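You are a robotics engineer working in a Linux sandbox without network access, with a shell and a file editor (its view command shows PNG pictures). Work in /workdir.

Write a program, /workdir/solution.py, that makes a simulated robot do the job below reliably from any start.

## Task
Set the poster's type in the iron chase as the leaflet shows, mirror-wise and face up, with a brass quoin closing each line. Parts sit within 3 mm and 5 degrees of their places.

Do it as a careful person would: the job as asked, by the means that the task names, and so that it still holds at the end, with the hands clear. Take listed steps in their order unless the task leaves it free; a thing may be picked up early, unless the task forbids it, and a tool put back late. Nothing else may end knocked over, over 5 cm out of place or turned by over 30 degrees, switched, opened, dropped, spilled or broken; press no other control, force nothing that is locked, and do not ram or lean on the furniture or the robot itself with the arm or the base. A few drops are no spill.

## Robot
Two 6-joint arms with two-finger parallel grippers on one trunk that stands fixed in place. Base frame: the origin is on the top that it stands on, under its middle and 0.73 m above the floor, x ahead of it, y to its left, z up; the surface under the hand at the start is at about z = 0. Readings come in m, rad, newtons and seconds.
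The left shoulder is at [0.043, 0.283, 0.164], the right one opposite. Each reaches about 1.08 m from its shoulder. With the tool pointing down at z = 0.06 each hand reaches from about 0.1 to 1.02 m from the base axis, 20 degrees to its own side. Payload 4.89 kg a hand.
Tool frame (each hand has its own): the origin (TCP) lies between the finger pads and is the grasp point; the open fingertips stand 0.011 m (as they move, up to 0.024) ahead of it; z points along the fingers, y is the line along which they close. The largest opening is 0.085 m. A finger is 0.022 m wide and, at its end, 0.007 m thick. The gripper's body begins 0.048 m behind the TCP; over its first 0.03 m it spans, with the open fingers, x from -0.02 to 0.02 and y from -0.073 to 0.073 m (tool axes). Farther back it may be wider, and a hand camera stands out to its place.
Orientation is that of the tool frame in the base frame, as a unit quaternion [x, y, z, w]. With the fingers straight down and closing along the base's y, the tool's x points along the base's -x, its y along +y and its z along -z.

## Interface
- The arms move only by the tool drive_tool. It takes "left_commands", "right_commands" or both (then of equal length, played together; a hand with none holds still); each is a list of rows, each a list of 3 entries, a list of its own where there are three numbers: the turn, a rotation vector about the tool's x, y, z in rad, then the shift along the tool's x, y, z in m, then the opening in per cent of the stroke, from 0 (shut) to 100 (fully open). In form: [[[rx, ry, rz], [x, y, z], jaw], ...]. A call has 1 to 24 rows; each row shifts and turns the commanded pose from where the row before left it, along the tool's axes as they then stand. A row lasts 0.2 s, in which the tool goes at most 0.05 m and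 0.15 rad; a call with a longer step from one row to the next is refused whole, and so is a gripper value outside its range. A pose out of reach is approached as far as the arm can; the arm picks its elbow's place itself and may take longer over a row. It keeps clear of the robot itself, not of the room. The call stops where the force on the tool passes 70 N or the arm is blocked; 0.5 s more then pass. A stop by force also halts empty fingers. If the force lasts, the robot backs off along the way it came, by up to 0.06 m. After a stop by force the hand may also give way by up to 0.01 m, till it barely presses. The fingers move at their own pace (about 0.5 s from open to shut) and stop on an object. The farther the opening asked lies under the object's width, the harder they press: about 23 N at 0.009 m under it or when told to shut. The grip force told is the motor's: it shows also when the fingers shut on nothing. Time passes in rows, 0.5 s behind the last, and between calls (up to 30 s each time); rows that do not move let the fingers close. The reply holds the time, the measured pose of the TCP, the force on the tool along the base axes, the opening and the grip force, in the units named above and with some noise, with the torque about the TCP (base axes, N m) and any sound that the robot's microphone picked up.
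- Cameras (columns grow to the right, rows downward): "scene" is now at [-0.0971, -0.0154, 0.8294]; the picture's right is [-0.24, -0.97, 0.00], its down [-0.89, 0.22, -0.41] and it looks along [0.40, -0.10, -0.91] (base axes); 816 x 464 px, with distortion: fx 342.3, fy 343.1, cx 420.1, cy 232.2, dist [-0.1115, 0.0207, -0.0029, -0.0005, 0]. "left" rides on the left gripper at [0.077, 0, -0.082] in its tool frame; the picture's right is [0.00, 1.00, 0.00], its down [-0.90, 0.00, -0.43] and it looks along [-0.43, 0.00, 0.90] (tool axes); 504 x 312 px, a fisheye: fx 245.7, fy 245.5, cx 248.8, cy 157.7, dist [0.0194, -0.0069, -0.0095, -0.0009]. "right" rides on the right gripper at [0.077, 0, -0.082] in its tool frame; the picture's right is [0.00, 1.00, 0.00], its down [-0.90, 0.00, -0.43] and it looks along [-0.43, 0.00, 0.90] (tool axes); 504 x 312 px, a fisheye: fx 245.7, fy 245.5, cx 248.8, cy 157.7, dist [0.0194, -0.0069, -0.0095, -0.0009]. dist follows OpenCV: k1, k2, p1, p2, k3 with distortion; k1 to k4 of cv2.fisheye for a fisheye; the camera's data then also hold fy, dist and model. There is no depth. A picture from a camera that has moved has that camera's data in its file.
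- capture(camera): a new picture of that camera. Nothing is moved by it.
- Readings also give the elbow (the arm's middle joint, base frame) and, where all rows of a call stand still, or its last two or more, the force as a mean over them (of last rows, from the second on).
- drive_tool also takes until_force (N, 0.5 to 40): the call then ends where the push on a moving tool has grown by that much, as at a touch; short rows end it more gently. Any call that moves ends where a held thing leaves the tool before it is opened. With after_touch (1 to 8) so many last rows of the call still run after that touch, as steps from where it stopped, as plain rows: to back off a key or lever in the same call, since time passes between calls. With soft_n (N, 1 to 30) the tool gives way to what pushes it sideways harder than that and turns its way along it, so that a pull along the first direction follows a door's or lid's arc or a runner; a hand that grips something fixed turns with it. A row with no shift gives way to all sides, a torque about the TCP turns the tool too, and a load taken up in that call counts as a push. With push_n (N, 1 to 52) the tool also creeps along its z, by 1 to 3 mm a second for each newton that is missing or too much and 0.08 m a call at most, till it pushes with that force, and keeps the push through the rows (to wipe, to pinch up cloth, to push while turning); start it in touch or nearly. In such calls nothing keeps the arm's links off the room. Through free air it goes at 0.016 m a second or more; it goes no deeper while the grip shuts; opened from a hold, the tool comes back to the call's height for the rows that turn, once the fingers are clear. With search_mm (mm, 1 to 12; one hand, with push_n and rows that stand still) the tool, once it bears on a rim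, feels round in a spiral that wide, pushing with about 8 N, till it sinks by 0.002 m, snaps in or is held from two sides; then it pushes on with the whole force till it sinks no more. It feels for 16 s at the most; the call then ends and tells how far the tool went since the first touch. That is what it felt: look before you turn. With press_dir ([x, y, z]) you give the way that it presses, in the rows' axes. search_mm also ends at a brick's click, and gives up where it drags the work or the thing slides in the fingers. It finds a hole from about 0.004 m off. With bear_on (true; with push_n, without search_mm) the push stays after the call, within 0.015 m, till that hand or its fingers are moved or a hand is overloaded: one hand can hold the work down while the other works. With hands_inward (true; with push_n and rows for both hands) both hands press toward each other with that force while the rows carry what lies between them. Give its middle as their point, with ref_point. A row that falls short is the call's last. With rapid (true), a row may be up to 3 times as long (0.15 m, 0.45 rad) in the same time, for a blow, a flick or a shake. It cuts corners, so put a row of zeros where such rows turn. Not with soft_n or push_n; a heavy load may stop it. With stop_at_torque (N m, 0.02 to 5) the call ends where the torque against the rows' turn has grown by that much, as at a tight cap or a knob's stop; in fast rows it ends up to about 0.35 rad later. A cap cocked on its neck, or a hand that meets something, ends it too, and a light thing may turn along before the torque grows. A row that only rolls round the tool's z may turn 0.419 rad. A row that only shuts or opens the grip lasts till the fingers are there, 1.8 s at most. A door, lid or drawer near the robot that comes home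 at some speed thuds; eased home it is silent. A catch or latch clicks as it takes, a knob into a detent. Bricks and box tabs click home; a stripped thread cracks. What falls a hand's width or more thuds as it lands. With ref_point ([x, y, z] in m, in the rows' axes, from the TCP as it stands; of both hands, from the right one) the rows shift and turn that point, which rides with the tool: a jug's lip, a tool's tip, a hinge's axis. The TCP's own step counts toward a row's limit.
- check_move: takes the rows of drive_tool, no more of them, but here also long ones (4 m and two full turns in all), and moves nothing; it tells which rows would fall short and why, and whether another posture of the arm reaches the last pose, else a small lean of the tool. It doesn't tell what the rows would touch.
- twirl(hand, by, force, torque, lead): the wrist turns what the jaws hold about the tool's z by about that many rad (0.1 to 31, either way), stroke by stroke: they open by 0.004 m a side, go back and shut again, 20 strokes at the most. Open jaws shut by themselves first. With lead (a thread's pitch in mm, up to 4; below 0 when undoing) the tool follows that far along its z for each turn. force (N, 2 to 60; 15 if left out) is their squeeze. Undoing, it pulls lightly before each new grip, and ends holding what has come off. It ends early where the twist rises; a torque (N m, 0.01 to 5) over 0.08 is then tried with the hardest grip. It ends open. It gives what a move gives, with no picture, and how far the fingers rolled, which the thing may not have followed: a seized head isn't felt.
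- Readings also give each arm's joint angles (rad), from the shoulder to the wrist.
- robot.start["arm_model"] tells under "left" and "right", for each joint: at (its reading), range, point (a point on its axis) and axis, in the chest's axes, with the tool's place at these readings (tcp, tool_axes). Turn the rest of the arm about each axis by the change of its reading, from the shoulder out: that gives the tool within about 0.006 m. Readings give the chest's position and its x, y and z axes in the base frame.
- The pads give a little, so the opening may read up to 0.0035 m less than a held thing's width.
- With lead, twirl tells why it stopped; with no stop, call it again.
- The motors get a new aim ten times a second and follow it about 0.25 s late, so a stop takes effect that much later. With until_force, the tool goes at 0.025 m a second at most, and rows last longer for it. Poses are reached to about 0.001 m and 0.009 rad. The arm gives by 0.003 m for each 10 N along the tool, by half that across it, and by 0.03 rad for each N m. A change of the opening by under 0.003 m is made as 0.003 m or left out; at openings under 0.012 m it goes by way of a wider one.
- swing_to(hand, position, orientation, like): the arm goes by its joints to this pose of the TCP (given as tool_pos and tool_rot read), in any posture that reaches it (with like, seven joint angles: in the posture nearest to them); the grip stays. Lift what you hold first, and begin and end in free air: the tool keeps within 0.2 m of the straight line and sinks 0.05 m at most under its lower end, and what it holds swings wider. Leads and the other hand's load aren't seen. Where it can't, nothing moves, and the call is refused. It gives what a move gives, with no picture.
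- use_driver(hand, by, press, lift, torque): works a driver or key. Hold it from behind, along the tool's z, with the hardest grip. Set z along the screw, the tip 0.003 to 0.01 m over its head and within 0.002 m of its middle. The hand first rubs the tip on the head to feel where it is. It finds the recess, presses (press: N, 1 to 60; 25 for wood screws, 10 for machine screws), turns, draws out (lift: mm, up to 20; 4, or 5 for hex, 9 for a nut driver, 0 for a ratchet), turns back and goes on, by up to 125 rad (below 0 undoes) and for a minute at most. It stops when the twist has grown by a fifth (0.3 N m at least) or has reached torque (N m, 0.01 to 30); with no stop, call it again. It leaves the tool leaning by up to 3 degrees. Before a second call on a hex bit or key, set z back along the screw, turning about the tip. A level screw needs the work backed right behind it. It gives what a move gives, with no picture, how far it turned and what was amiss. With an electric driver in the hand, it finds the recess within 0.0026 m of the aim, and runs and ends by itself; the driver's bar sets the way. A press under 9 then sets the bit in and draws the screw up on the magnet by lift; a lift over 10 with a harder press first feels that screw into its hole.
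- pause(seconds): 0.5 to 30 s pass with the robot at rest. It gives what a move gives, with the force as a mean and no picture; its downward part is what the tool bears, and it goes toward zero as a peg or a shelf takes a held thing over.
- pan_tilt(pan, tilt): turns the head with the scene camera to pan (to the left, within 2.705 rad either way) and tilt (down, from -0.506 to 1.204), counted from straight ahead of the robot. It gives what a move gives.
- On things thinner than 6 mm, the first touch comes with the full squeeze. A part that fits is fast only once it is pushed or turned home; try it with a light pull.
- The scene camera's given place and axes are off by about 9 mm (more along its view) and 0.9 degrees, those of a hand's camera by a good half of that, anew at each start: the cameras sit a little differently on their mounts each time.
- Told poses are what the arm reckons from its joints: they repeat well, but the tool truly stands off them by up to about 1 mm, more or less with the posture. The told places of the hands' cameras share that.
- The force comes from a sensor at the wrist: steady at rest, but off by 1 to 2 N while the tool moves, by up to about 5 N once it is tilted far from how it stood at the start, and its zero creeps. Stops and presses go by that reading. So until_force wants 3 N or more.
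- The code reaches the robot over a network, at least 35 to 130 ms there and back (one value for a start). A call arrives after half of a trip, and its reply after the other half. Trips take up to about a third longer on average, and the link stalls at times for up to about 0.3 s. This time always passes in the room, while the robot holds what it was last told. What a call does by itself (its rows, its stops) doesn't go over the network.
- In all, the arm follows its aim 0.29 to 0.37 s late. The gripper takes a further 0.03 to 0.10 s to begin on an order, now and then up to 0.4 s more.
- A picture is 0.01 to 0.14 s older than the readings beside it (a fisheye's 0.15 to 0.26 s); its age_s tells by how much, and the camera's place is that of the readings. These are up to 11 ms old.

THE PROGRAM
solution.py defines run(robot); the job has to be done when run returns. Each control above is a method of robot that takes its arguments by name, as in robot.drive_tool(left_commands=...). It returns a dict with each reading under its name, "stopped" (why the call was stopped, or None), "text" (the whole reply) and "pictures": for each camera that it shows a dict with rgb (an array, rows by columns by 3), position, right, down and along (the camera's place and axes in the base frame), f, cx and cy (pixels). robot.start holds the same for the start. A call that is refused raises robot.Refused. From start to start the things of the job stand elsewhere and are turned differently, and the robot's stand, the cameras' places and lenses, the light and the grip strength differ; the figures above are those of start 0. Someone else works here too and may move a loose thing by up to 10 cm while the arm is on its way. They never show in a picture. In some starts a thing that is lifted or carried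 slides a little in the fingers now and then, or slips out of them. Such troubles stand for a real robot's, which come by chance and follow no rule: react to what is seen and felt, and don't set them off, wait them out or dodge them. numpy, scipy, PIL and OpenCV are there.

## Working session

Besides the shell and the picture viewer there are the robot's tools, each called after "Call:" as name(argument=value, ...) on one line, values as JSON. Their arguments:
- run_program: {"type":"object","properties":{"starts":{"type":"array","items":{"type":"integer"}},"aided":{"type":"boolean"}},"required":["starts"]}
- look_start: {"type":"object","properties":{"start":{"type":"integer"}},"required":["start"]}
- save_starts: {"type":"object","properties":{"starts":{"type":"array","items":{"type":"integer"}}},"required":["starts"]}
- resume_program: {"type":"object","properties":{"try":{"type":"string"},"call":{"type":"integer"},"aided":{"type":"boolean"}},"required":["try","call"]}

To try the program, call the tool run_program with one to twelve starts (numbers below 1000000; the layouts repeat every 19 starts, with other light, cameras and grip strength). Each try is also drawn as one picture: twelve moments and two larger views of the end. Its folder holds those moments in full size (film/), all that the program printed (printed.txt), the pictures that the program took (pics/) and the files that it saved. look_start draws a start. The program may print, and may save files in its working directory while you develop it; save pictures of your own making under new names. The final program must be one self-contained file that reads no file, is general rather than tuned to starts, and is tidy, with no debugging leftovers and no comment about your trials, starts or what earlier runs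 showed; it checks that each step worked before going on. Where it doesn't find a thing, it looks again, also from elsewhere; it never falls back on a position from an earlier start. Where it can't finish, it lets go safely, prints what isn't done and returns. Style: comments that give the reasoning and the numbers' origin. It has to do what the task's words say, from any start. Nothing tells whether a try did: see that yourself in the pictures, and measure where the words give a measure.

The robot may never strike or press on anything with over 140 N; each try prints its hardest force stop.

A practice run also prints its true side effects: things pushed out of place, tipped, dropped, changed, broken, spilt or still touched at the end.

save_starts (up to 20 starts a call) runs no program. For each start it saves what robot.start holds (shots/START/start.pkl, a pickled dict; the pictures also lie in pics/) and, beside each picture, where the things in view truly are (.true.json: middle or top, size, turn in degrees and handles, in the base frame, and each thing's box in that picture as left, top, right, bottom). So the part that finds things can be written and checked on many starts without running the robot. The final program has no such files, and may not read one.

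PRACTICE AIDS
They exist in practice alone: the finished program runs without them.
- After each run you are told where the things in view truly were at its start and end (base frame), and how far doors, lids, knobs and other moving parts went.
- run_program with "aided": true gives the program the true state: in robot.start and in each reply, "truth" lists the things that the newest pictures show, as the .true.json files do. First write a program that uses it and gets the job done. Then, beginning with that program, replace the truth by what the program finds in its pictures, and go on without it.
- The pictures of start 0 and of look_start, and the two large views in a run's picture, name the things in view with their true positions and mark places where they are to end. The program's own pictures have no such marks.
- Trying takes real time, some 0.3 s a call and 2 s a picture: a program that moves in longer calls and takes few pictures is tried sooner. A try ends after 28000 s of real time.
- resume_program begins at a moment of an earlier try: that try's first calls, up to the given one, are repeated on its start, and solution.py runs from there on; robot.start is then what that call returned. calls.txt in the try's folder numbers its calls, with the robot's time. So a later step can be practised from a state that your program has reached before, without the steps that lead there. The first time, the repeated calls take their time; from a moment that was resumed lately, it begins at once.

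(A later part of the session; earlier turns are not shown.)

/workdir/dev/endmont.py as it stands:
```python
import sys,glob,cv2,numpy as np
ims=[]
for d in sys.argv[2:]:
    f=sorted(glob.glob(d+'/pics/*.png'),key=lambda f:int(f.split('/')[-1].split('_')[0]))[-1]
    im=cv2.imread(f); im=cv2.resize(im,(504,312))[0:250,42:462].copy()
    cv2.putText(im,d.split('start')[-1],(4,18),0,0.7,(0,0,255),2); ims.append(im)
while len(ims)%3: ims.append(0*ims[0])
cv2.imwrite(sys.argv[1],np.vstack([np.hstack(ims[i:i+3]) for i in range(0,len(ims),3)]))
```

Call:
run_program(starts=[200,201,202,203,204,205,206,207,208,209], aided=false)

```text
start 200: the program ran to its end; ended at 785 s after 528 calls; force stops 0; side effects: none; picture: runs/027_start200/film.png
truly, at the start (base frame, m): iron chase middle [0.351, 0.013, 0.009], turned -95.0 degrees; letter r type block middle [0.327, -0.368, 0.012], turned -58.0 degrees; letter o type block middle [0.505, -0.205, 0.012], turned -108.0 degrees; letter d type block middle [0.388, -0.309, 0.012], turned -107.0 degrees; letter a type block middle [0.359, -0.438, 0.012], turned -95.0 degrees; blank space block middle [0.37, 0.233, 0.01], turned 166.0 degrees; letter d type block middle [0.38, -0.229, 0.012], turned -138.0 degrees; letter e type block middle [0.183, -0.216, 0.012], turned -110.0 degrees; brass quoin middle [0.451, 0.197, 0.01], turned 151.0 degrees; letter l type block middle [0.498, 0.101, 0.012], turned -143.0 degrees; letter e type block middle [0.34, 0.304, 0.012], turned 35.0 degrees; letter i type block middle [0.598, 0.277, 0.012], turned 83.0 degrees; letter t type block middle [0.19, -0.039, 0.012], turned -13.0 degrees; letter u type block middle [0.197, 0.338, 0.012], turned 168.0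 degrees; letter r type block middle [0.184, 0.07, 0.012], turned -178.0 degrees; letter a type block middle [0.492, 0.381, 0.012], turned 150.0 degrees
truly, at the end (base frame, m): iron chase middle [0.351, 0.013, 0.009], turned -95.0 degrees; letter r type block middle [0.323, 0.053, 0.02], turned -95.0 degrees; letter o type block middle [0.379, -0.05, 0.02], turned -95.0 degrees; letter d type block middle [0.388, 0.052, 0.02], turned -95.0 degrees; letter a type block middle [0.384, 0.005, 0.02], turned -95.0 degrees; blank space block middle [0.386, 0.029, 0.018], turned 85.0 degrees; letter d type block middle [0.381, -0.023, 0.02], turned -95.0 degrees; letter e type block middle [0.313, -0.048, 0.02], turned -95.0 degrees; brass quoin middle [0.393, 0.1, 0.018], turned 85.0 degrees; letter l type block middle [0.311, -0.072, 0.02], turned -95.0 degrees; letter e type block middle [0.39, 0.077, 0.02], turned -95.0 degrees; letter i type block middle [0.316, -0.027, 0.02], turned 85.0 degrees; letter t type block middle [0.317, -0.004, 0.02], turned -95.0 degrees; letter u type block middle [0.32, 0.025, 0.02], turned -95.0 degrees; letter r type block middle [0.376, -0.078, 0.02], turned -95.0 degrees; letter a type block middle [0.325, 0.081, 0.02], turned -95.0 degrees
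Trying again: the left arm was stopped on its way: stopped in row 6 (left hand): the held thing left the tool; the commanded pose is now the measured one.
Both lines are set and closed.

start 201: the program ran to its end; ended at 856 s after 562 calls; force stops 0; side effects: none; picture: runs/027_start201/film.png
truly, at the start (base frame, m): iron chase middle [0.305, -0.05, 0.009], turned -90.0 degrees; letter r type block middle [0.206, -0.28, 0.012], turned 50.0 degrees; letter o type block middle [0.323, -0.262, 0.012], turned 69.0 degrees; letter d type block middle [0.259, -0.359, 0.012], turned 118.0 degrees; letter a type block middle [0.086, -0.225, 0.012], turned -147.0 degrees; blank space block middle [0.379, 0.223, 0.01], turned -80.0 degrees; letter d type block middle [0.236, -0.436, 0.012], turned -108.0 degrees; letter e type block middle [0.235, -0.219, 0.012], turned -99.0 degrees; brass quoin middle [0.195, -0.034, 0.01], turned -10.0 degrees; letter l type block middle [0.319, 0.136, 0.012], turned -49.0 degrees; letter e type block middle [0.155, 0.269, 0.012], turned -155.0 degrees; letter i type block middle [0.257, 0.162, 0.012], turned 3.0 degrees; letter t type block middle [0.138, -0.038, 0.012], turned 93.0 degrees; letter u type block middle [0.081, 0.162, 0.012], turned -79.0 degrees; letter r type block middle [0.062, 0.223, 0.012], turned 44.0 degrees; letter a type block middle [0.248, 0.378, 0.012], turned 156.0 degrees
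truly, at the end (base frame, m): iron chase middle [0.305, -0.05, 0.009], turned -90.0 degrees; letter r type block middle [0.272, -0.013, 0.02], turned -90.0 degrees; letter o type block middle [0.337, -0.11, 0.02], turned 90.0 degrees; letter d type block middle [0.338, -0.083, 0.02], turned -90.0 degrees; letter a type block middle [0.337, -0.055, 0.02], turned -90.0 degrees; blank space block middle [0.337, -0.031, 0.018], turned -90.0 degrees; letter d type block middle [0.337, -0.007, 0.02], turned -90.0 degrees; letter e type block middle [0.337, 0.018, 0.02], turned -90.0 degrees; brass quoin middle [0.338, 0.041, 0.018], turned 89.0 degrees; letter l type block middle [0.272, -0.139, 0.02], turned -90.0 degrees; letter e type block middle [0.273, -0.114, 0.02], turned -90.0 degrees; letter i type block middle [0.273, -0.093, 0.02], turned -90.0 degrees; letter t type block middle [0.273, -0.07, 0.02], turned -90.0 degrees; letter u type block middle [0.273, -0.041, 0.02], turned -90.0 degrees; letter r type block middle [0.338, -0.138, 0.02], turned -90.0 degrees; letter a type block middle [0.273, 0.015, 0.02], turned -90.0 degrees
Trying again: the quoin does not go into its gap.
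Trying again: the quoin does not go into its gap.
Both lines are set and closed.

start 202: the program ran to its end; ended at 785 s after 520 calls; force stops 0; side effects: none; picture: runs/027_start202/film.png
truly, at the start (base frame, m): iron chase middle [0.274, 0.095, 0.009], turned 7.0 degrees; letter r type block middle [0.409, -0.374, 0.012], turned 117.0 degrees; letter o type block middle [0.481, -0.192, 0.012], turned 53.0 degrees; letter d type block middle [0.345, -0.23, 0.012], turned 68.0 degrees; letter a type block middle [0.422, -0.143, 0.012], turned 170.0 degrees; blank space block middle [0.322, 0.27, 0.01], turned 145.0 degrees; letter d type block middle [0.235, -0.228, 0.012], turned -74.0 degrees; letter e type block middle [0.085, -0.002, 0.012], turned -155.0 degrees; brass quoin middle [0.384, -0.047, 0.01], turned -173.0 degrees; letter l type block middle [0.477, 0.219, 0.012], turned -88.0 degrees; letter e type block middle [0.055, 0.105, 0.012], turned 142.0 degrees; letter i type block middle [0.354, 0.396, 0.012], turned -150.0 degrees; letter t type block middle [0.05, -0.112, 0.012], turned 165.0 degrees; letter u type block middle [0.284, 0.412, 0.012], turned 111.0 degrees; letter r type block middle [0.259, -0.052, 0.012], turned 104.0 degrees; letter a type block middle [0.484, 0.136, 0.012], turned -122.0 degrees
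truly, at the end (base frame, m): iron chase middle [0.274, 0.095, 0.009], turned 7.0 degrees; letter r type block middle [0.241, 0.059, 0.02], turned 7.0 degrees; letter o type block middle [0.33, 0.136, 0.02], turned 7.0 degrees; letter d type block middle [0.303, 0.132, 0.02], turned 7.0 degrees; letter a type block middle [0.213, 0.055, 0.02], turned 7.0 degrees; blank space block middle [0.251, 0.126, 0.018], turned -173.0 degrees; letter d type block middle [0.228, 0.123, 0.02], turned 7.0 degrees; letter e type block middle [0.342, 0.071, 0.02], turned 7.0 degrees; brass quoin middle [0.18, 0.117, 0.018], turned -174.0 degrees; letter l type block middle [0.366, 0.075, 0.02], turned 7.0 degrees; letter e type block middle [0.203, 0.119, 0.02], turned 7.0 degrees; letter i type block middle [0.321, 0.069, 0.02], turned -173.0 degrees; letter t type block middle [0.298, 0.066, 0.02], turned 7.0 degrees; letter u type block middle [0.27, 0.062, 0.02], turned 7.0 degrees; letter r type block middle [0.357, 0.139, 0.02], turned 7.0 degrees; letter a type block middle [0.275, 0.129, 0.02], turned 7.0 degrees
Both lines are set and closed.

start 203: the program ran to its end; ended at 869 s after 584 calls; force stops 0; side effects: none; picture: runs/027_start203/film.png
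truly, at the start (base frame, m): iron chase middle [0.354, 0.023, 0.009], turned -89.0 degrees; letter r type block middle [0.328, -0.343, 0.012], turned -60.0 degrees; letter o type block middle [0.3, -0.195, 0.012], turned -115.0 degrees; letter d type block middle [0.518, -0.022, 0.012], turned -92.0 degrees; letter a type block middle [0.448, -0.232, 0.012], turned 134.0 degrees; blank space block middle [0.399, 0.248, 0.01], turned 63.0 degrees; letter d type block middle [0.206, -0.351, 0.012], turned 92.0 degrees; letter e type block middle [0.143, -0.143, 0.012], turned 80.0 degrees; brass quoin middle [0.186, 0.096, 0.01], turned 32.0 degrees; letter l type block middle [0.51, 0.371, 0.012], turned -43.0 degrees; letter e type block middle [0.171, 0.032, 0.012], turned -39.0 degrees; letter i type block middle [0.155, 0.215, 0.012], turned -16.0 degrees; letter t type block middle [0.206, -0.058, 0.012], turned 177.0 degrees; letter u type block middle [0.332, 0.303, 0.012], turned 67.0 degrees; letter r type block middle [0.267, 0.239, 0.012], turned -106.0 degrees; letter a type block middle [0.472, 0.243, 0.012], turned 169.0 degrees
truly, at the end (base frame, m): iron chase middle [0.354, 0.023, 0.009], turned -89.0 degrees; letter r type block middle [0.388, -0.064, 0.02], turned -89.0 degrees; letter o type block middle [0.388, -0.037, 0.02], turned -89.0 degrees; letter d type block middle [0.387, -0.01, 0.02], turned -89.0 degrees; letter a type block middle [0.32, 0.088, 0.02], turned -89.0 degrees; blank space block middle [0.386, 0.043, 0.018], turned 91.0 degrees; letter d type block middle [0.386, 0.066, 0.02], turned -89.0 degrees; letter e type block middle [0.323, -0.042, 0.02], turned -89.0 degrees; brass quoin middle [0.384, 0.114, 0.018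], turned 91.0 degrees; letter l type block middle [0.323, -0.066, 0.02], turned -89.0 degrees; letter e type block middle [0.385, 0.091, 0.02], turned -89.0 degrees; letter i type block middle [0.322, -0.021, 0.02], turned -89.0 degrees; letter t type block middle [0.322, 0.002, 0.02], turned -89.0 degrees; letter u type block middle [0.321, 0.031, 0.02], turned -89.0 degrees; letter r type block middle [0.321, 0.06, 0.02], turned -89.0 degrees; letter a type block middle [0.387, 0.018, 0.02], turned -89.0 degrees
Trying again: the space did not come up with the hand.
Both lines are set and closed.

start 204: the program ran to its end; ended at 955 s after 649 calls; force stops 0; side effects: none; picture: runs/027_start204/film.png
truly, at the start (base frame, m): iron chase middle [0.197, -0.005, 0.009], turned 1.0 degrees; letter r type block middle [0.304, -0.152, 0.012], turned -130.0 degrees; letter o type block middle [0.223, -0.305, 0.012], turned 9.0 degrees; letter d type block middle [0.206, -0.123, 0.012], turned -109.0 degrees; letter a type block middle [0.491, -0.249, 0.012], turned -98.0 degrees; blank space block middle [0.412, 0.296, 0.01], turned 29.0 degrees; letter d type block middle [0.462, -0.157, 0.012], turned -172.0 degrees; letter e type block middle [0.259, -0.392, 0.012], turned 114.0 degrees; brass quoin middle [0.305, 0.19, 0.01], turned -39.0 degrees; letter l type block middle [0.031, 0.288, 0.012], turned 107.0 degrees; letter e type block middle [0.282, 0.127, 0.012], turned 39.0 degrees; letter i type block middle [0.46, 0.0, 0.012], turned 124.0 degrees; letter t type block middle [0.121, -0.136, 0.012], turned -154.0 degrees; letter u type block middle [0.396, -0.007, 0.012], turned 136.0 degrees; letter r type block middle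 [0.379, 0.071, 0.012], turned -12.0 degrees; letter a type block middle [0.186, 0.276, 0.012], turned 133.0 degrees
truly, at the end (base frame, m): iron chase middle [0.197, -0.005, 0.009], turned 1.0 degrees; letter r type block middle [0.16, -0.038, 0.02], turned 1.0 degrees; letter o type block middle [0.257, 0.028, 0.02], turned 1.0 degrees; letter d type block middle [0.23, 0.028, 0.02], turned 1.0 degrees; letter a type block middle [0.202, 0.028, 0.02], turned 1.0 degrees; blank space block middle [0.177, 0.027, 0.018], turned -179.0 degrees; letter d type block middle [0.154, 0.027, 0.02], turned 1.0 degrees; letter e type block middle [0.262, -0.037, 0.02], turned 1.0 degrees; brass quoin middle [0.107, 0.027, 0.018], turned 1.0 degrees; letter l type block middle [0.286, -0.037, 0.02], turned 1.0 degrees; letter e type block middle [0.129, 0.026, 0.02], turned 1.0 degrees; letter i type block middle [0.241, -0.037, 0.02], turned 1.0 degrees; letter t type block middle [0.218, -0.037, 0.02], turned 1.0 degrees; letter u type block middle [0.189, -0.038, 0.02], turned 1.0 degrees; letter r type block middle [0.284, 0.028, 0.02], turned 1.0 degrees; letter a type block middle [0.132, -0.039, 0.02], turned 1.0 degrees
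Trying again: the left arm was stopped on its way: stopped in row 4 (left hand): the held thing left the tool; the commanded pose is now the measured one.
Trying again: the left arm was stopped on its way: stopped in row 5 (left hand): the held thing left the tool; the commanded pose is now the measured one.
Trying again: the R did not come up with the hand.
Both lines are set and closed.

start 205: the program ran to its end; ended at 684 s after 476 calls; force stops 0; side effects: none; picture: runs/027_start205/film.png
truly, at the start (base frame, m): iron chase middle [0.327, -0.121, 0.009], turned 5.0 degrees; letter r type block middle [0.496, -0.391, 0.012], turned -102.0 degrees; letter o type block middle [0.306, -0.468, 0.012], turned 15.0 degrees; letter d type block middle [0.227, -0.26, 0.012], turned -63.0 degrees; letter a type block middle [0.527, -0.508, 0.012], turned 136.0 degrees; blank space block middle [0.201, 0.228, 0.01], turned 123.0 degrees; letter d type block middle [0.455, -0.279, 0.012], turned -174.0 degrees; letter e type block middle [0.116, -0.227, 0.012], turned -54.0 degrees; brass quoin middle [0.462, 0.051, 0.01], turned -41.0 degrees; letter l type block middle [0.415, 0.219, 0.012], turned 115.0 degrees; letter e type block middle [0.164, 0.143, 0.012], turned 154.0 degrees; letter i type block middle [0.367, 0.075, 0.012], turned 42.0 degrees; letter t type block middle [0.322, -0.25, 0.012], turned -43.0 degrees; letter u type block middle [0.182, 0.022, 0.012], turned -35.0 degrees; letter r type block middle [0.201, 0.294, 0.012], turned -92.0 degrees; letter a type block middle [0.261, 0.14, 0.012], turned -124.0 degrees
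truly, at the end (base frame, m): iron chase middle [0.327, -0.121, 0.009], turned 5.0 degrees; letter r type block middle [0.412, -0.08, 0.02], turned 5.0 degrees; letter o type block middle [0.384, -0.083, 0.02], turned 5.0 degrees; letter d type block middle [0.282, -0.093, 0.02], turned 5.0 degrees; letter a type block middle [0.265, -0.159, 0.02], turned 5.0 degrees; blank space block middle [0.305, -0.091, 0.018], turned 5.0 degrees; letter d type block middle [0.357, -0.086, 0.02], turned 5.0 degrees; letter e type block middle [0.257, -0.095, 0.02], turned 5.0 degrees; brass quoin middle [0.234, -0.097, 0.018], turned 5.0 degrees; letter l type block middle [0.419, -0.146, 0.02], turned 5.0 degrees; letter e type block middle [0.394, -0.148, 0.02], turned 5.0 degrees; letter i type block middle [0.373, -0.15, 0.02], turned 5.0 degrees; letter t type block middle [0.35, -0.152, 0.02], turned 5.0 degrees; letter u type block middle [0.321, -0.154, 0.02], turned 5.0 degrees; letter r type block middle [0.293, -0.157, 0.02], turned 5.0 degrees; letter a type block middle [0.33, -0.088, 0.02], turned 5.0 degrees
Both lines are set and closed.

start 206: the program ran to its end; ended at 792 s after 523 calls; force stops 0; side effects: none; picture: runs/027_start206/film.png
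truly, at the start (base frame, m): iron chase middle [0.325, 0.174, 0.009], turned -1.0 degrees; letter r type block middle [0.19, 0.06, 0.012], turned 92.0 degrees; letter o type block middle [0.4, -0.234, 0.012], turned 8.0 degrees; letter d type block middle [0.311, -0.151, 0.012], turned -97.0 degrees; letter a type block middle [0.432, 0.004, 0.012], turned 32.0 degrees; blank space block middle [0.214, 0.481, 0.01], turned -145.0 degrees; letter d type block middle [0.149, -0.088, 0.012], turned -179.0 degrees; letter e type block middle [0.207, -0.218, 0.012], turned 149.0 degrees; brass quoin middle [0.447, 0.386, 0.01], turned -66.0 degrees; letter l type block middle [0.565, 0.421, 0.012], turned 180.0 degrees; letter e type block middle [0.118, 0.089, 0.012], turned 169.0 degrees; letter i type block middle [0.341, 0.387, 0.012], turned -4.0 degrees; letter t type block middle [0.483, -0.169, 0.012], turned 52.0 degrees; letter u type block middle [0.452, 0.299, 0.012], turned 127.0 degrees; letter r type block middle [0.497, 0.083, 0.012], turned -130.0 degrees; letter a type block middle [0.175, 0.338, 0.012], turned 174.0 degrees
truly, at the end (base frame, m): iron chase middle [0.325, 0.174, 0.009], turned -1.0 degrees; letter r type block middle [0.287, 0.142, 0.02], turned -1.0 degrees; letter o type block middle [0.386, 0.205, 0.02], turned -1.0 degrees; letter d type block middle [0.359, 0.206, 0.02], turned -1.0 degrees; letter a type block middle [0.331, 0.207, 0.02], turned -1.0 degrees; blank space block middle [0.306, 0.207, 0.018], turned 179.0 degrees; letter d type block middle [0.283, 0.207, 0.02], turned -1.0 degrees; letter e type block middle [0.389, 0.141, 0.02], turned -1.0 degrees; brass quoin middle [0.235, 0.143, 0.018], turned -1.0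 degrees; letter l type block middle [0.413, 0.14, 0.02], turned -1.0 degrees; letter e type block middle [0.258, 0.208, 0.02], turned -1.0 degrees; letter i type block middle [0.368, 0.141, 0.02], turned -1.0 degrees; letter t type block middle [0.345, 0.141, 0.02], turned -1.0 degrees; letter u type block middle [0.316, 0.142, 0.02], turned -1.0 degrees; letter r type block middle [0.413, 0.205, 0.02], turned -1.0 degrees; letter a type block middle [0.259, 0.143, 0.02], turned -1.0 degrees
Both lines are set and closed.

start 207: the program ran to its end; ended at 792 s after 538 calls; force stops 0; side effects: none; picture: runs/027_start207/film.png
truly, at the start (base frame, m): iron chase middle [0.205, -0.031, 0.009], turned -9.0 degrees; letter r type block middle [0.535, -0.225, 0.012], turned 83.0 degrees; letter o type block middle [0.367, -0.292, 0.012], turned -114.0 degrees; letter d type block middle [0.467, -0.408, 0.012], turned -51.0 degrees; letter a type block middle [0.407, -0.129, 0.012], turned 82.0 degrees; blank space block middle [0.349, 0.182, 0.01], turned -92.0 degrees; letter d type block middle [0.463, -0.055, 0.012], turned 34.0 degrees; letter e type block middle [0.318, -0.222, 0.012], turned -93.0 degrees; brass quoin middle [0.297, 0.344, 0.01], turned -174.0 degrees; letter l type block middle [0.387, 0.117, 0.012], turned -84.0 degrees; letter e type block middle [0.236, 0.42, 0.012], turned 165.0 degrees; letter i type block middle [0.396, 0.237, 0.012], turned 91.0 degrees; letter t type block middle [0.165, -0.179, 0.012], turned -101.0 degrees; letter u type block middle [0.46, 0.02, 0.012], turned 5.0 degrees; letter r type block middle [0.28, 0.281, 0.012], turned -179.0 degrees; brass quoin middle [0.397, -0.007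, 0.01], turned 145.0 degrees
truly, at the end (base frame, m): iron chase middle [0.205, -0.031, 0.009], turned -9.0 degrees; letter r type block middle [0.297, -0.013, 0.02], turned -9.0 degrees; letter o type block middle [0.269, -0.009, 0.02], turned 171.0 degrees; letter d type block middle [0.168, 0.008, 0.02], turned -9.0 degrees; letter a type block middle [0.215, 0.0, 0.02], turned -9.0 degrees; blank space block middle [0.191, 0.004, 0.018], turned 171.0 degrees; letter d type block middle [0.243, -0.004, 0.02], turned -9.0 degrees; letter e type block middle [0.143, 0.012, 0.02], turned -9.0 degrees; brass quoin middle [0.111, -0.048, 0.018], turned 171.0 degrees; letter l type block middle [0.287, -0.077, 0.02], turned -9.0 degrees; letter e type block middle [0.263, -0.073, 0.02], turned -9.0 degrees; letter i type block middle [0.242, -0.071, 0.02], turned -9.0 degrees; letter t type block middle [0.219, -0.067, 0.02], turned -9.0 degrees; letter u type block middle [0.191, -0.062, 0.02], turned -9.0 degrees; letter r type block middle [0.163, -0.057, 0.02], turned -9.0 degrees; letter a type block middle [0.135, -0.052, 0.02], turned -9.0 degrees
Both lines are set and closed.

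start 208: the program ran to its end; ended at 757 s after 516 calls; force stops 0; side effects: none; picture: runs/027_start208/film.png
truly, at the start (base frame, m): iron chase middle [0.355, 0.027, 0.009], turned -85.0 degrees; letter r type block middle [0.196, 0.041, 0.012], turned 53.0 degrees; letter o type block middle [0.191, -0.22, 0.012], turned 159.0 degrees; letter d type block middle [0.38, -0.325, 0.012], turned -55.0 degrees; letter a type block middle [0.395, -0.186, 0.012], turned 66.0 degrees; blank space block middle [0.372, 0.351, 0.01], turned -167.0 degrees; letter d type block middle [0.281, -0.161, 0.012], turned -171.0 degrees; letter e type block middle [0.084, -0.031, 0.012], turned 43.0 degrees; brass quoin middle [0.081, 0.204, 0.01], turned -91.0 degrees; letter l type block middle [0.604, 0.363, 0.012], turned -155.0 degrees; letter e type block middle [0.514, 0.128, 0.012], turned 55.0 degrees; letter i type block middle [0.111, 0.156, 0.012], turned -57.0 degrees; letter t type block middle [0.506, 0.018, 0.012], turned -85.0 degrees; letter u type block middle [0.44, 0.339, 0.012], turned 86.0 degrees; letter r type block middle [0.268, 0.336, 0.012], turned 52.0 degrees; letter a type block middle [0.303, 0.456, 0.012], turned 51.0 degrees
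truly, at the end (base frame, m): iron chase middle [0.355, 0.027, 0.009], turned -85.0 degrees; letter r type block middle [0.395, -0.057, 0.02], turned -85.0 degrees; letter o type block middle [0.393, -0.03, 0.02], turned 95.0 degrees; letter d type block middle [0.384, 0.072, 0.02], turned -85.0 degrees; letter a type block middle [0.388, 0.025, 0.02], turned -85.0 degrees; blank space block middle [0.386, 0.049, 0.018], turned 95.0 degrees; letter d type block middle [0.391, -0.003, 0.02], turned -85.0 degrees; letter e type block middle [0.329, -0.04, 0.02], turned -85.0 degrees; brass quoin middle [0.314, 0.114, 0.018], turned -85.0 degrees; letter l type block middle [0.331, -0.064, 0.02], turned -85.0 degrees; letter e type block middle [0.381, 0.097, 0.02], turned -85.0 degrees; letter i type block middle [0.327, -0.019, 0.02], turned -85.0 degrees; letter t type block middle [0.324, 0.004, 0.02], turned -85.0 degrees; letter u type block middle [0.322, 0.033, 0.02], turned -85.0 degrees; letter r type block middle [0.319, 0.061, 0.02], turned -85.0 degrees; letter a type block middle [0.317, 0.089, 0.02], turned -85.0 degrees
Both lines are set and closed.

start 209: the program ran to its end; ended at 674 s after 465 calls; force stops 0; side effects: none; picture: runs/027_start209/film.png
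truly, at the start (base frame, m): iron chase middle [0.357, -0.016, 0.009], turned -91.0 degrees; letter r type block middle [0.168, -0.246, 0.012], turned 27.0 degrees; letter o type block middle [0.199, -0.149, 0.012], turned -146.0 degrees; letter d type block middle [0.487, -0.346, 0.012], turned 54.0 degrees; letter a type block middle [0.331, -0.412, 0.012], turned 59.0 degrees; blank space block middle [0.196, 0.337, 0.01], turned -155.0 degrees; letter d type block middle [0.341, -0.203, 0.012], turned -88.0 degrees; letter e type block middle [0.467, -0.053, 0.012], turned -15.0 degrees; brass quoin middle [0.426, 0.215, 0.01], turned 121.0 degrees; letter l type block middle [0.222, 0.18, 0.012], turned -69.0 degrees; letter e type block middle [0.329, 0.292, 0.012], turned 128.0 degrees; letter i type block middle [0.55, 0.235, 0.012], turned 103.0 degrees; letter t type block middle [0.215, 0.084, 0.012], turned -31.0 degrees; letter u type block middle [0.198, 0.01, 0.012], turned 12.0 degrees; letter r type block middle [0.111, 0.227, 0.012], turned -93.0 degrees; letter a type block middle [0.314, 0.182, 0.012], turned 35.0 degrees
truly, at the end (base frame, m): iron chase middle [0.357, -0.016, 0.009], turned -91.0 degrees; letter r type block middle [0.326, 0.022, 0.02], turned -91.0 degrees; letter o type block middle [0.389, -0.076, 0.02], turned -91.0 degrees; letter d type block middle [0.39, 0.026, 0.02], turned -91.0 degrees; letter a type block middle [0.326, 0.05, 0.02], turned -91.0 degrees; blank space block middle [0.39, 0.003, 0.018], turned -91.0 degrees; letter d type block middle [0.389, -0.049, 0.02], turned -91.0 degrees; letter e type block middle [0.391, 0.052, 0.02], turned -91.0 degrees; brass quoin middle [0.391, 0.074, 0.018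], turned 88.0 degrees; letter l type block middle [0.323, -0.104, 0.02], turned -91.0 degrees; letter e type block middle [0.324, -0.079, 0.02], turned -91.0 degrees; letter i type block middle [0.324, -0.058, 0.02], turned 89.0 degrees; letter t type block middle [0.325, -0.035, 0.02], turned -91.0 degrees; letter u type block middle [0.325, -0.006, 0.02], turned -91.0 degrees; letter r type block middle [0.389, -0.104, 0.02], turned -91.0 degrees; letter a type block middle [0.389, -0.021, 0.02], turned -91.0 degrees
Both lines are set and closed.
```

```bash
cd /workdir && cmp solution.py dev/final_v2.py && echo same && ls runs | tail -20 && python3 dev/endmont.py /tmp/ends_c.png runs/027_start2* && ls -la /tmp/ends_c.png
```

```text
same
024_start103
024_start106
024_start112
025_start103
026_start103
026_start107
026_start109
026_start112
026_start113
026_start8
027_start200
027_start201
027_start202
027_start203
027_start204
027_start205
027_start206
027_start207
027_start208
027_start209
-rw-r--r-- 1 agent agent 1556337 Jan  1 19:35 /tmp/ends_c.png
```

View /tmp/ends_c.png

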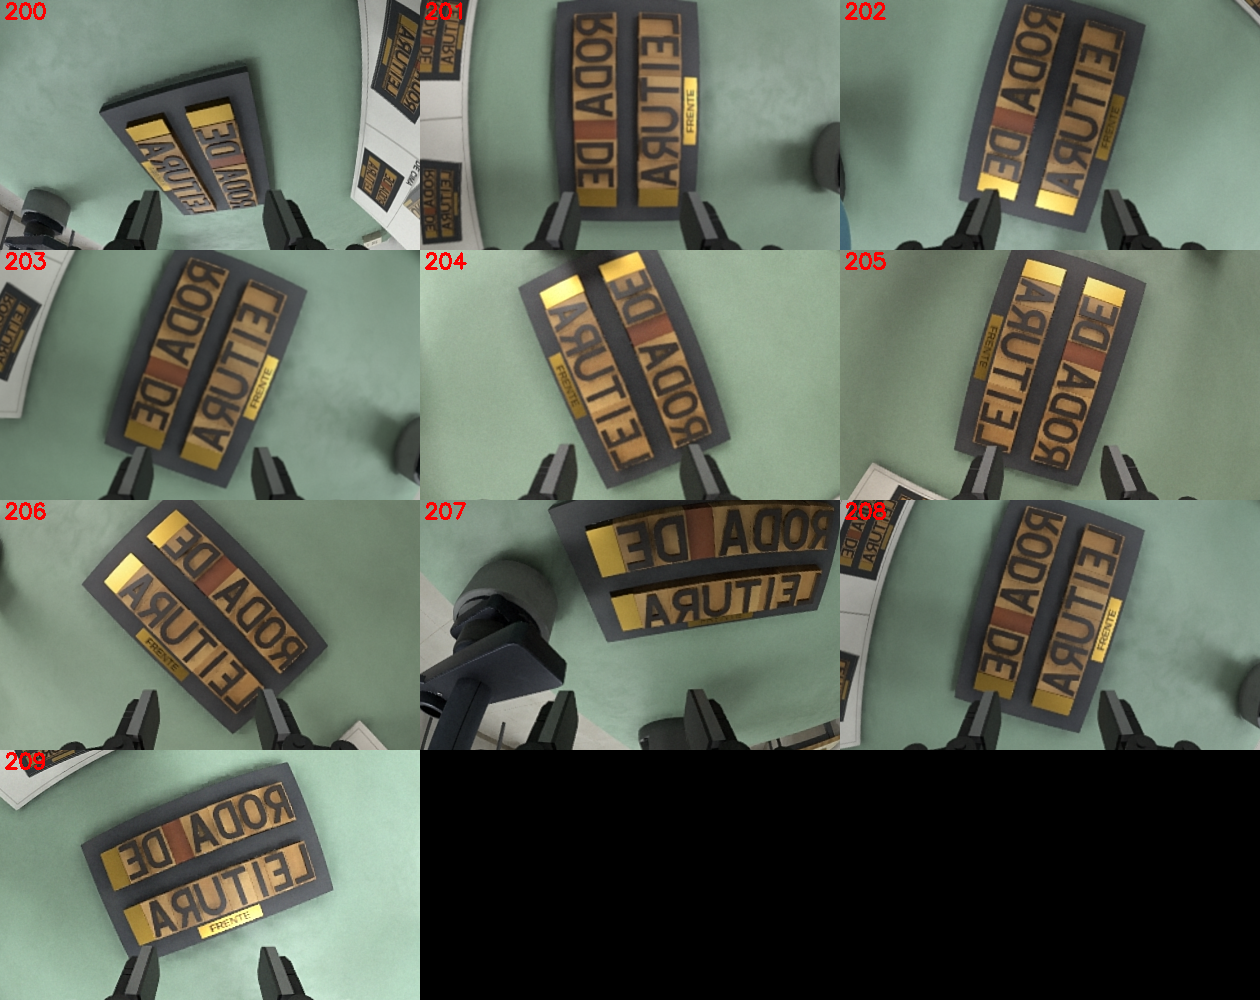

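```bash
cd /workdir && cat dev/endmont.py; cat dev/ends.py; tail -3 dev/ends.txt; ls runs/027_start200
```

```text
import sys,glob,cv2,numpy as np
ims=[]
for d in sys.argv[2:]:
    f=sorted(glob.glob(d+'/pics/*.png'),key=lambda f:int(f.split('/')[-1].split('_')[0]))[-1]
    im=cv2.imread(f); im=cv2.resize(im,(504,312))[0:250,42:462].copy()
    cv2.putText(im,d.split('start')[-1],(4,18),0,0.7,(0,0,255),2); ims.append(im)
while len(ims)%3: ims.append(0*ims[0])
cv2.imwrite(sys.argv[1],np.vstack([np.hstack(ims[i:i+3]) for i in range(0,len(ims),3)]))
import sys; sys.path.insert(0,'/workdir'); sys.dont_write_bytecode=True
from solution import *
for line in open('/workdir/dev/ends.txt'):
    head,*parts=[p.split() for p in line.split(';')]
    ch=flat(float(head[1]),float(head[2]),np.radians(float(head[3])))
    used=set(); worst=0; wa=0
    for k,x,y,z,a in parts:
        p=inner(ch,[float(x),float(y),float(z)])
        d,i=min((np.linalg.norm(p-pl[:3,3]-half_size(k)[2]*UP),i) for i,(kk,pl) in enumerate(PLACES) if kk==k)
        used.add(i); worst=max(worst,d); wa=max(wa,abs(wrap(float(a)-float(head[3]),180 if k in SAME_BOTH_WAYS else 360)))
    print(head[0],'places',len(used),'unlisted',[(i,PLACES[i][0]) for i in range(16) if i not in used],'worst %.1f mm %.0f deg'%(worst*1000,wa))
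116 .27 .047 167; R .177 .034 .02 167; O .204 .029 .02 167; D .23 .023 .02 167; A .34 .064 .02 167; space .281 .011 .018 167; D .304 .006 .02 167; E .329 .001 .02 167; quoin .351 -.005 .018 166; L .19 .098 .02 167; E .214 .093 .02 167; I .234 .088 .02 -13; T .257 .083 .02 167; U .285 .076 .02 167; R .313 .07 .02 167; A .258 .017 .02 167
117 .298 -.015 179; R .21 -.045 .02 179; O .238 -.045 .02 179; D .265 -.047 .02 179; A .364 .017 .02 179; space .317 -.047 .018 -1; D .34 -.048 .02 179; E .235 .019 .02 179; quoin .389 .016 .018 -2; L .21 .02 .02 179; E .366 -.048 .02 179; I .256 .019 .02 179; T .279 .018 .02 179; U .308 .018 .02 179; R .336 .018 .02 179; A .293 -.047 .02 179
118 .305 -.05 -90; R .272 -.013 .02 -90; O .338 -.11 .02 90; D .337 -.083 .02 -90; A .272 .015 .02 -90; space .338 -.031 .018 -90; D .337 -.007 .02 -90; E .337 .018 .02 -90; quoin .273 .04 .018 -90; L .272 -.139 .02 -90; E .273 -.114 .02 -90; I .273 -.093 .02 90; T .273 -.07 .02 -90; U .273 -.041 .02 -90; R .337 -.138 .02 -90; A .338 -.055 .02 -90
calls.txt
film
film.png
pics
printed.txt
solution.py
```

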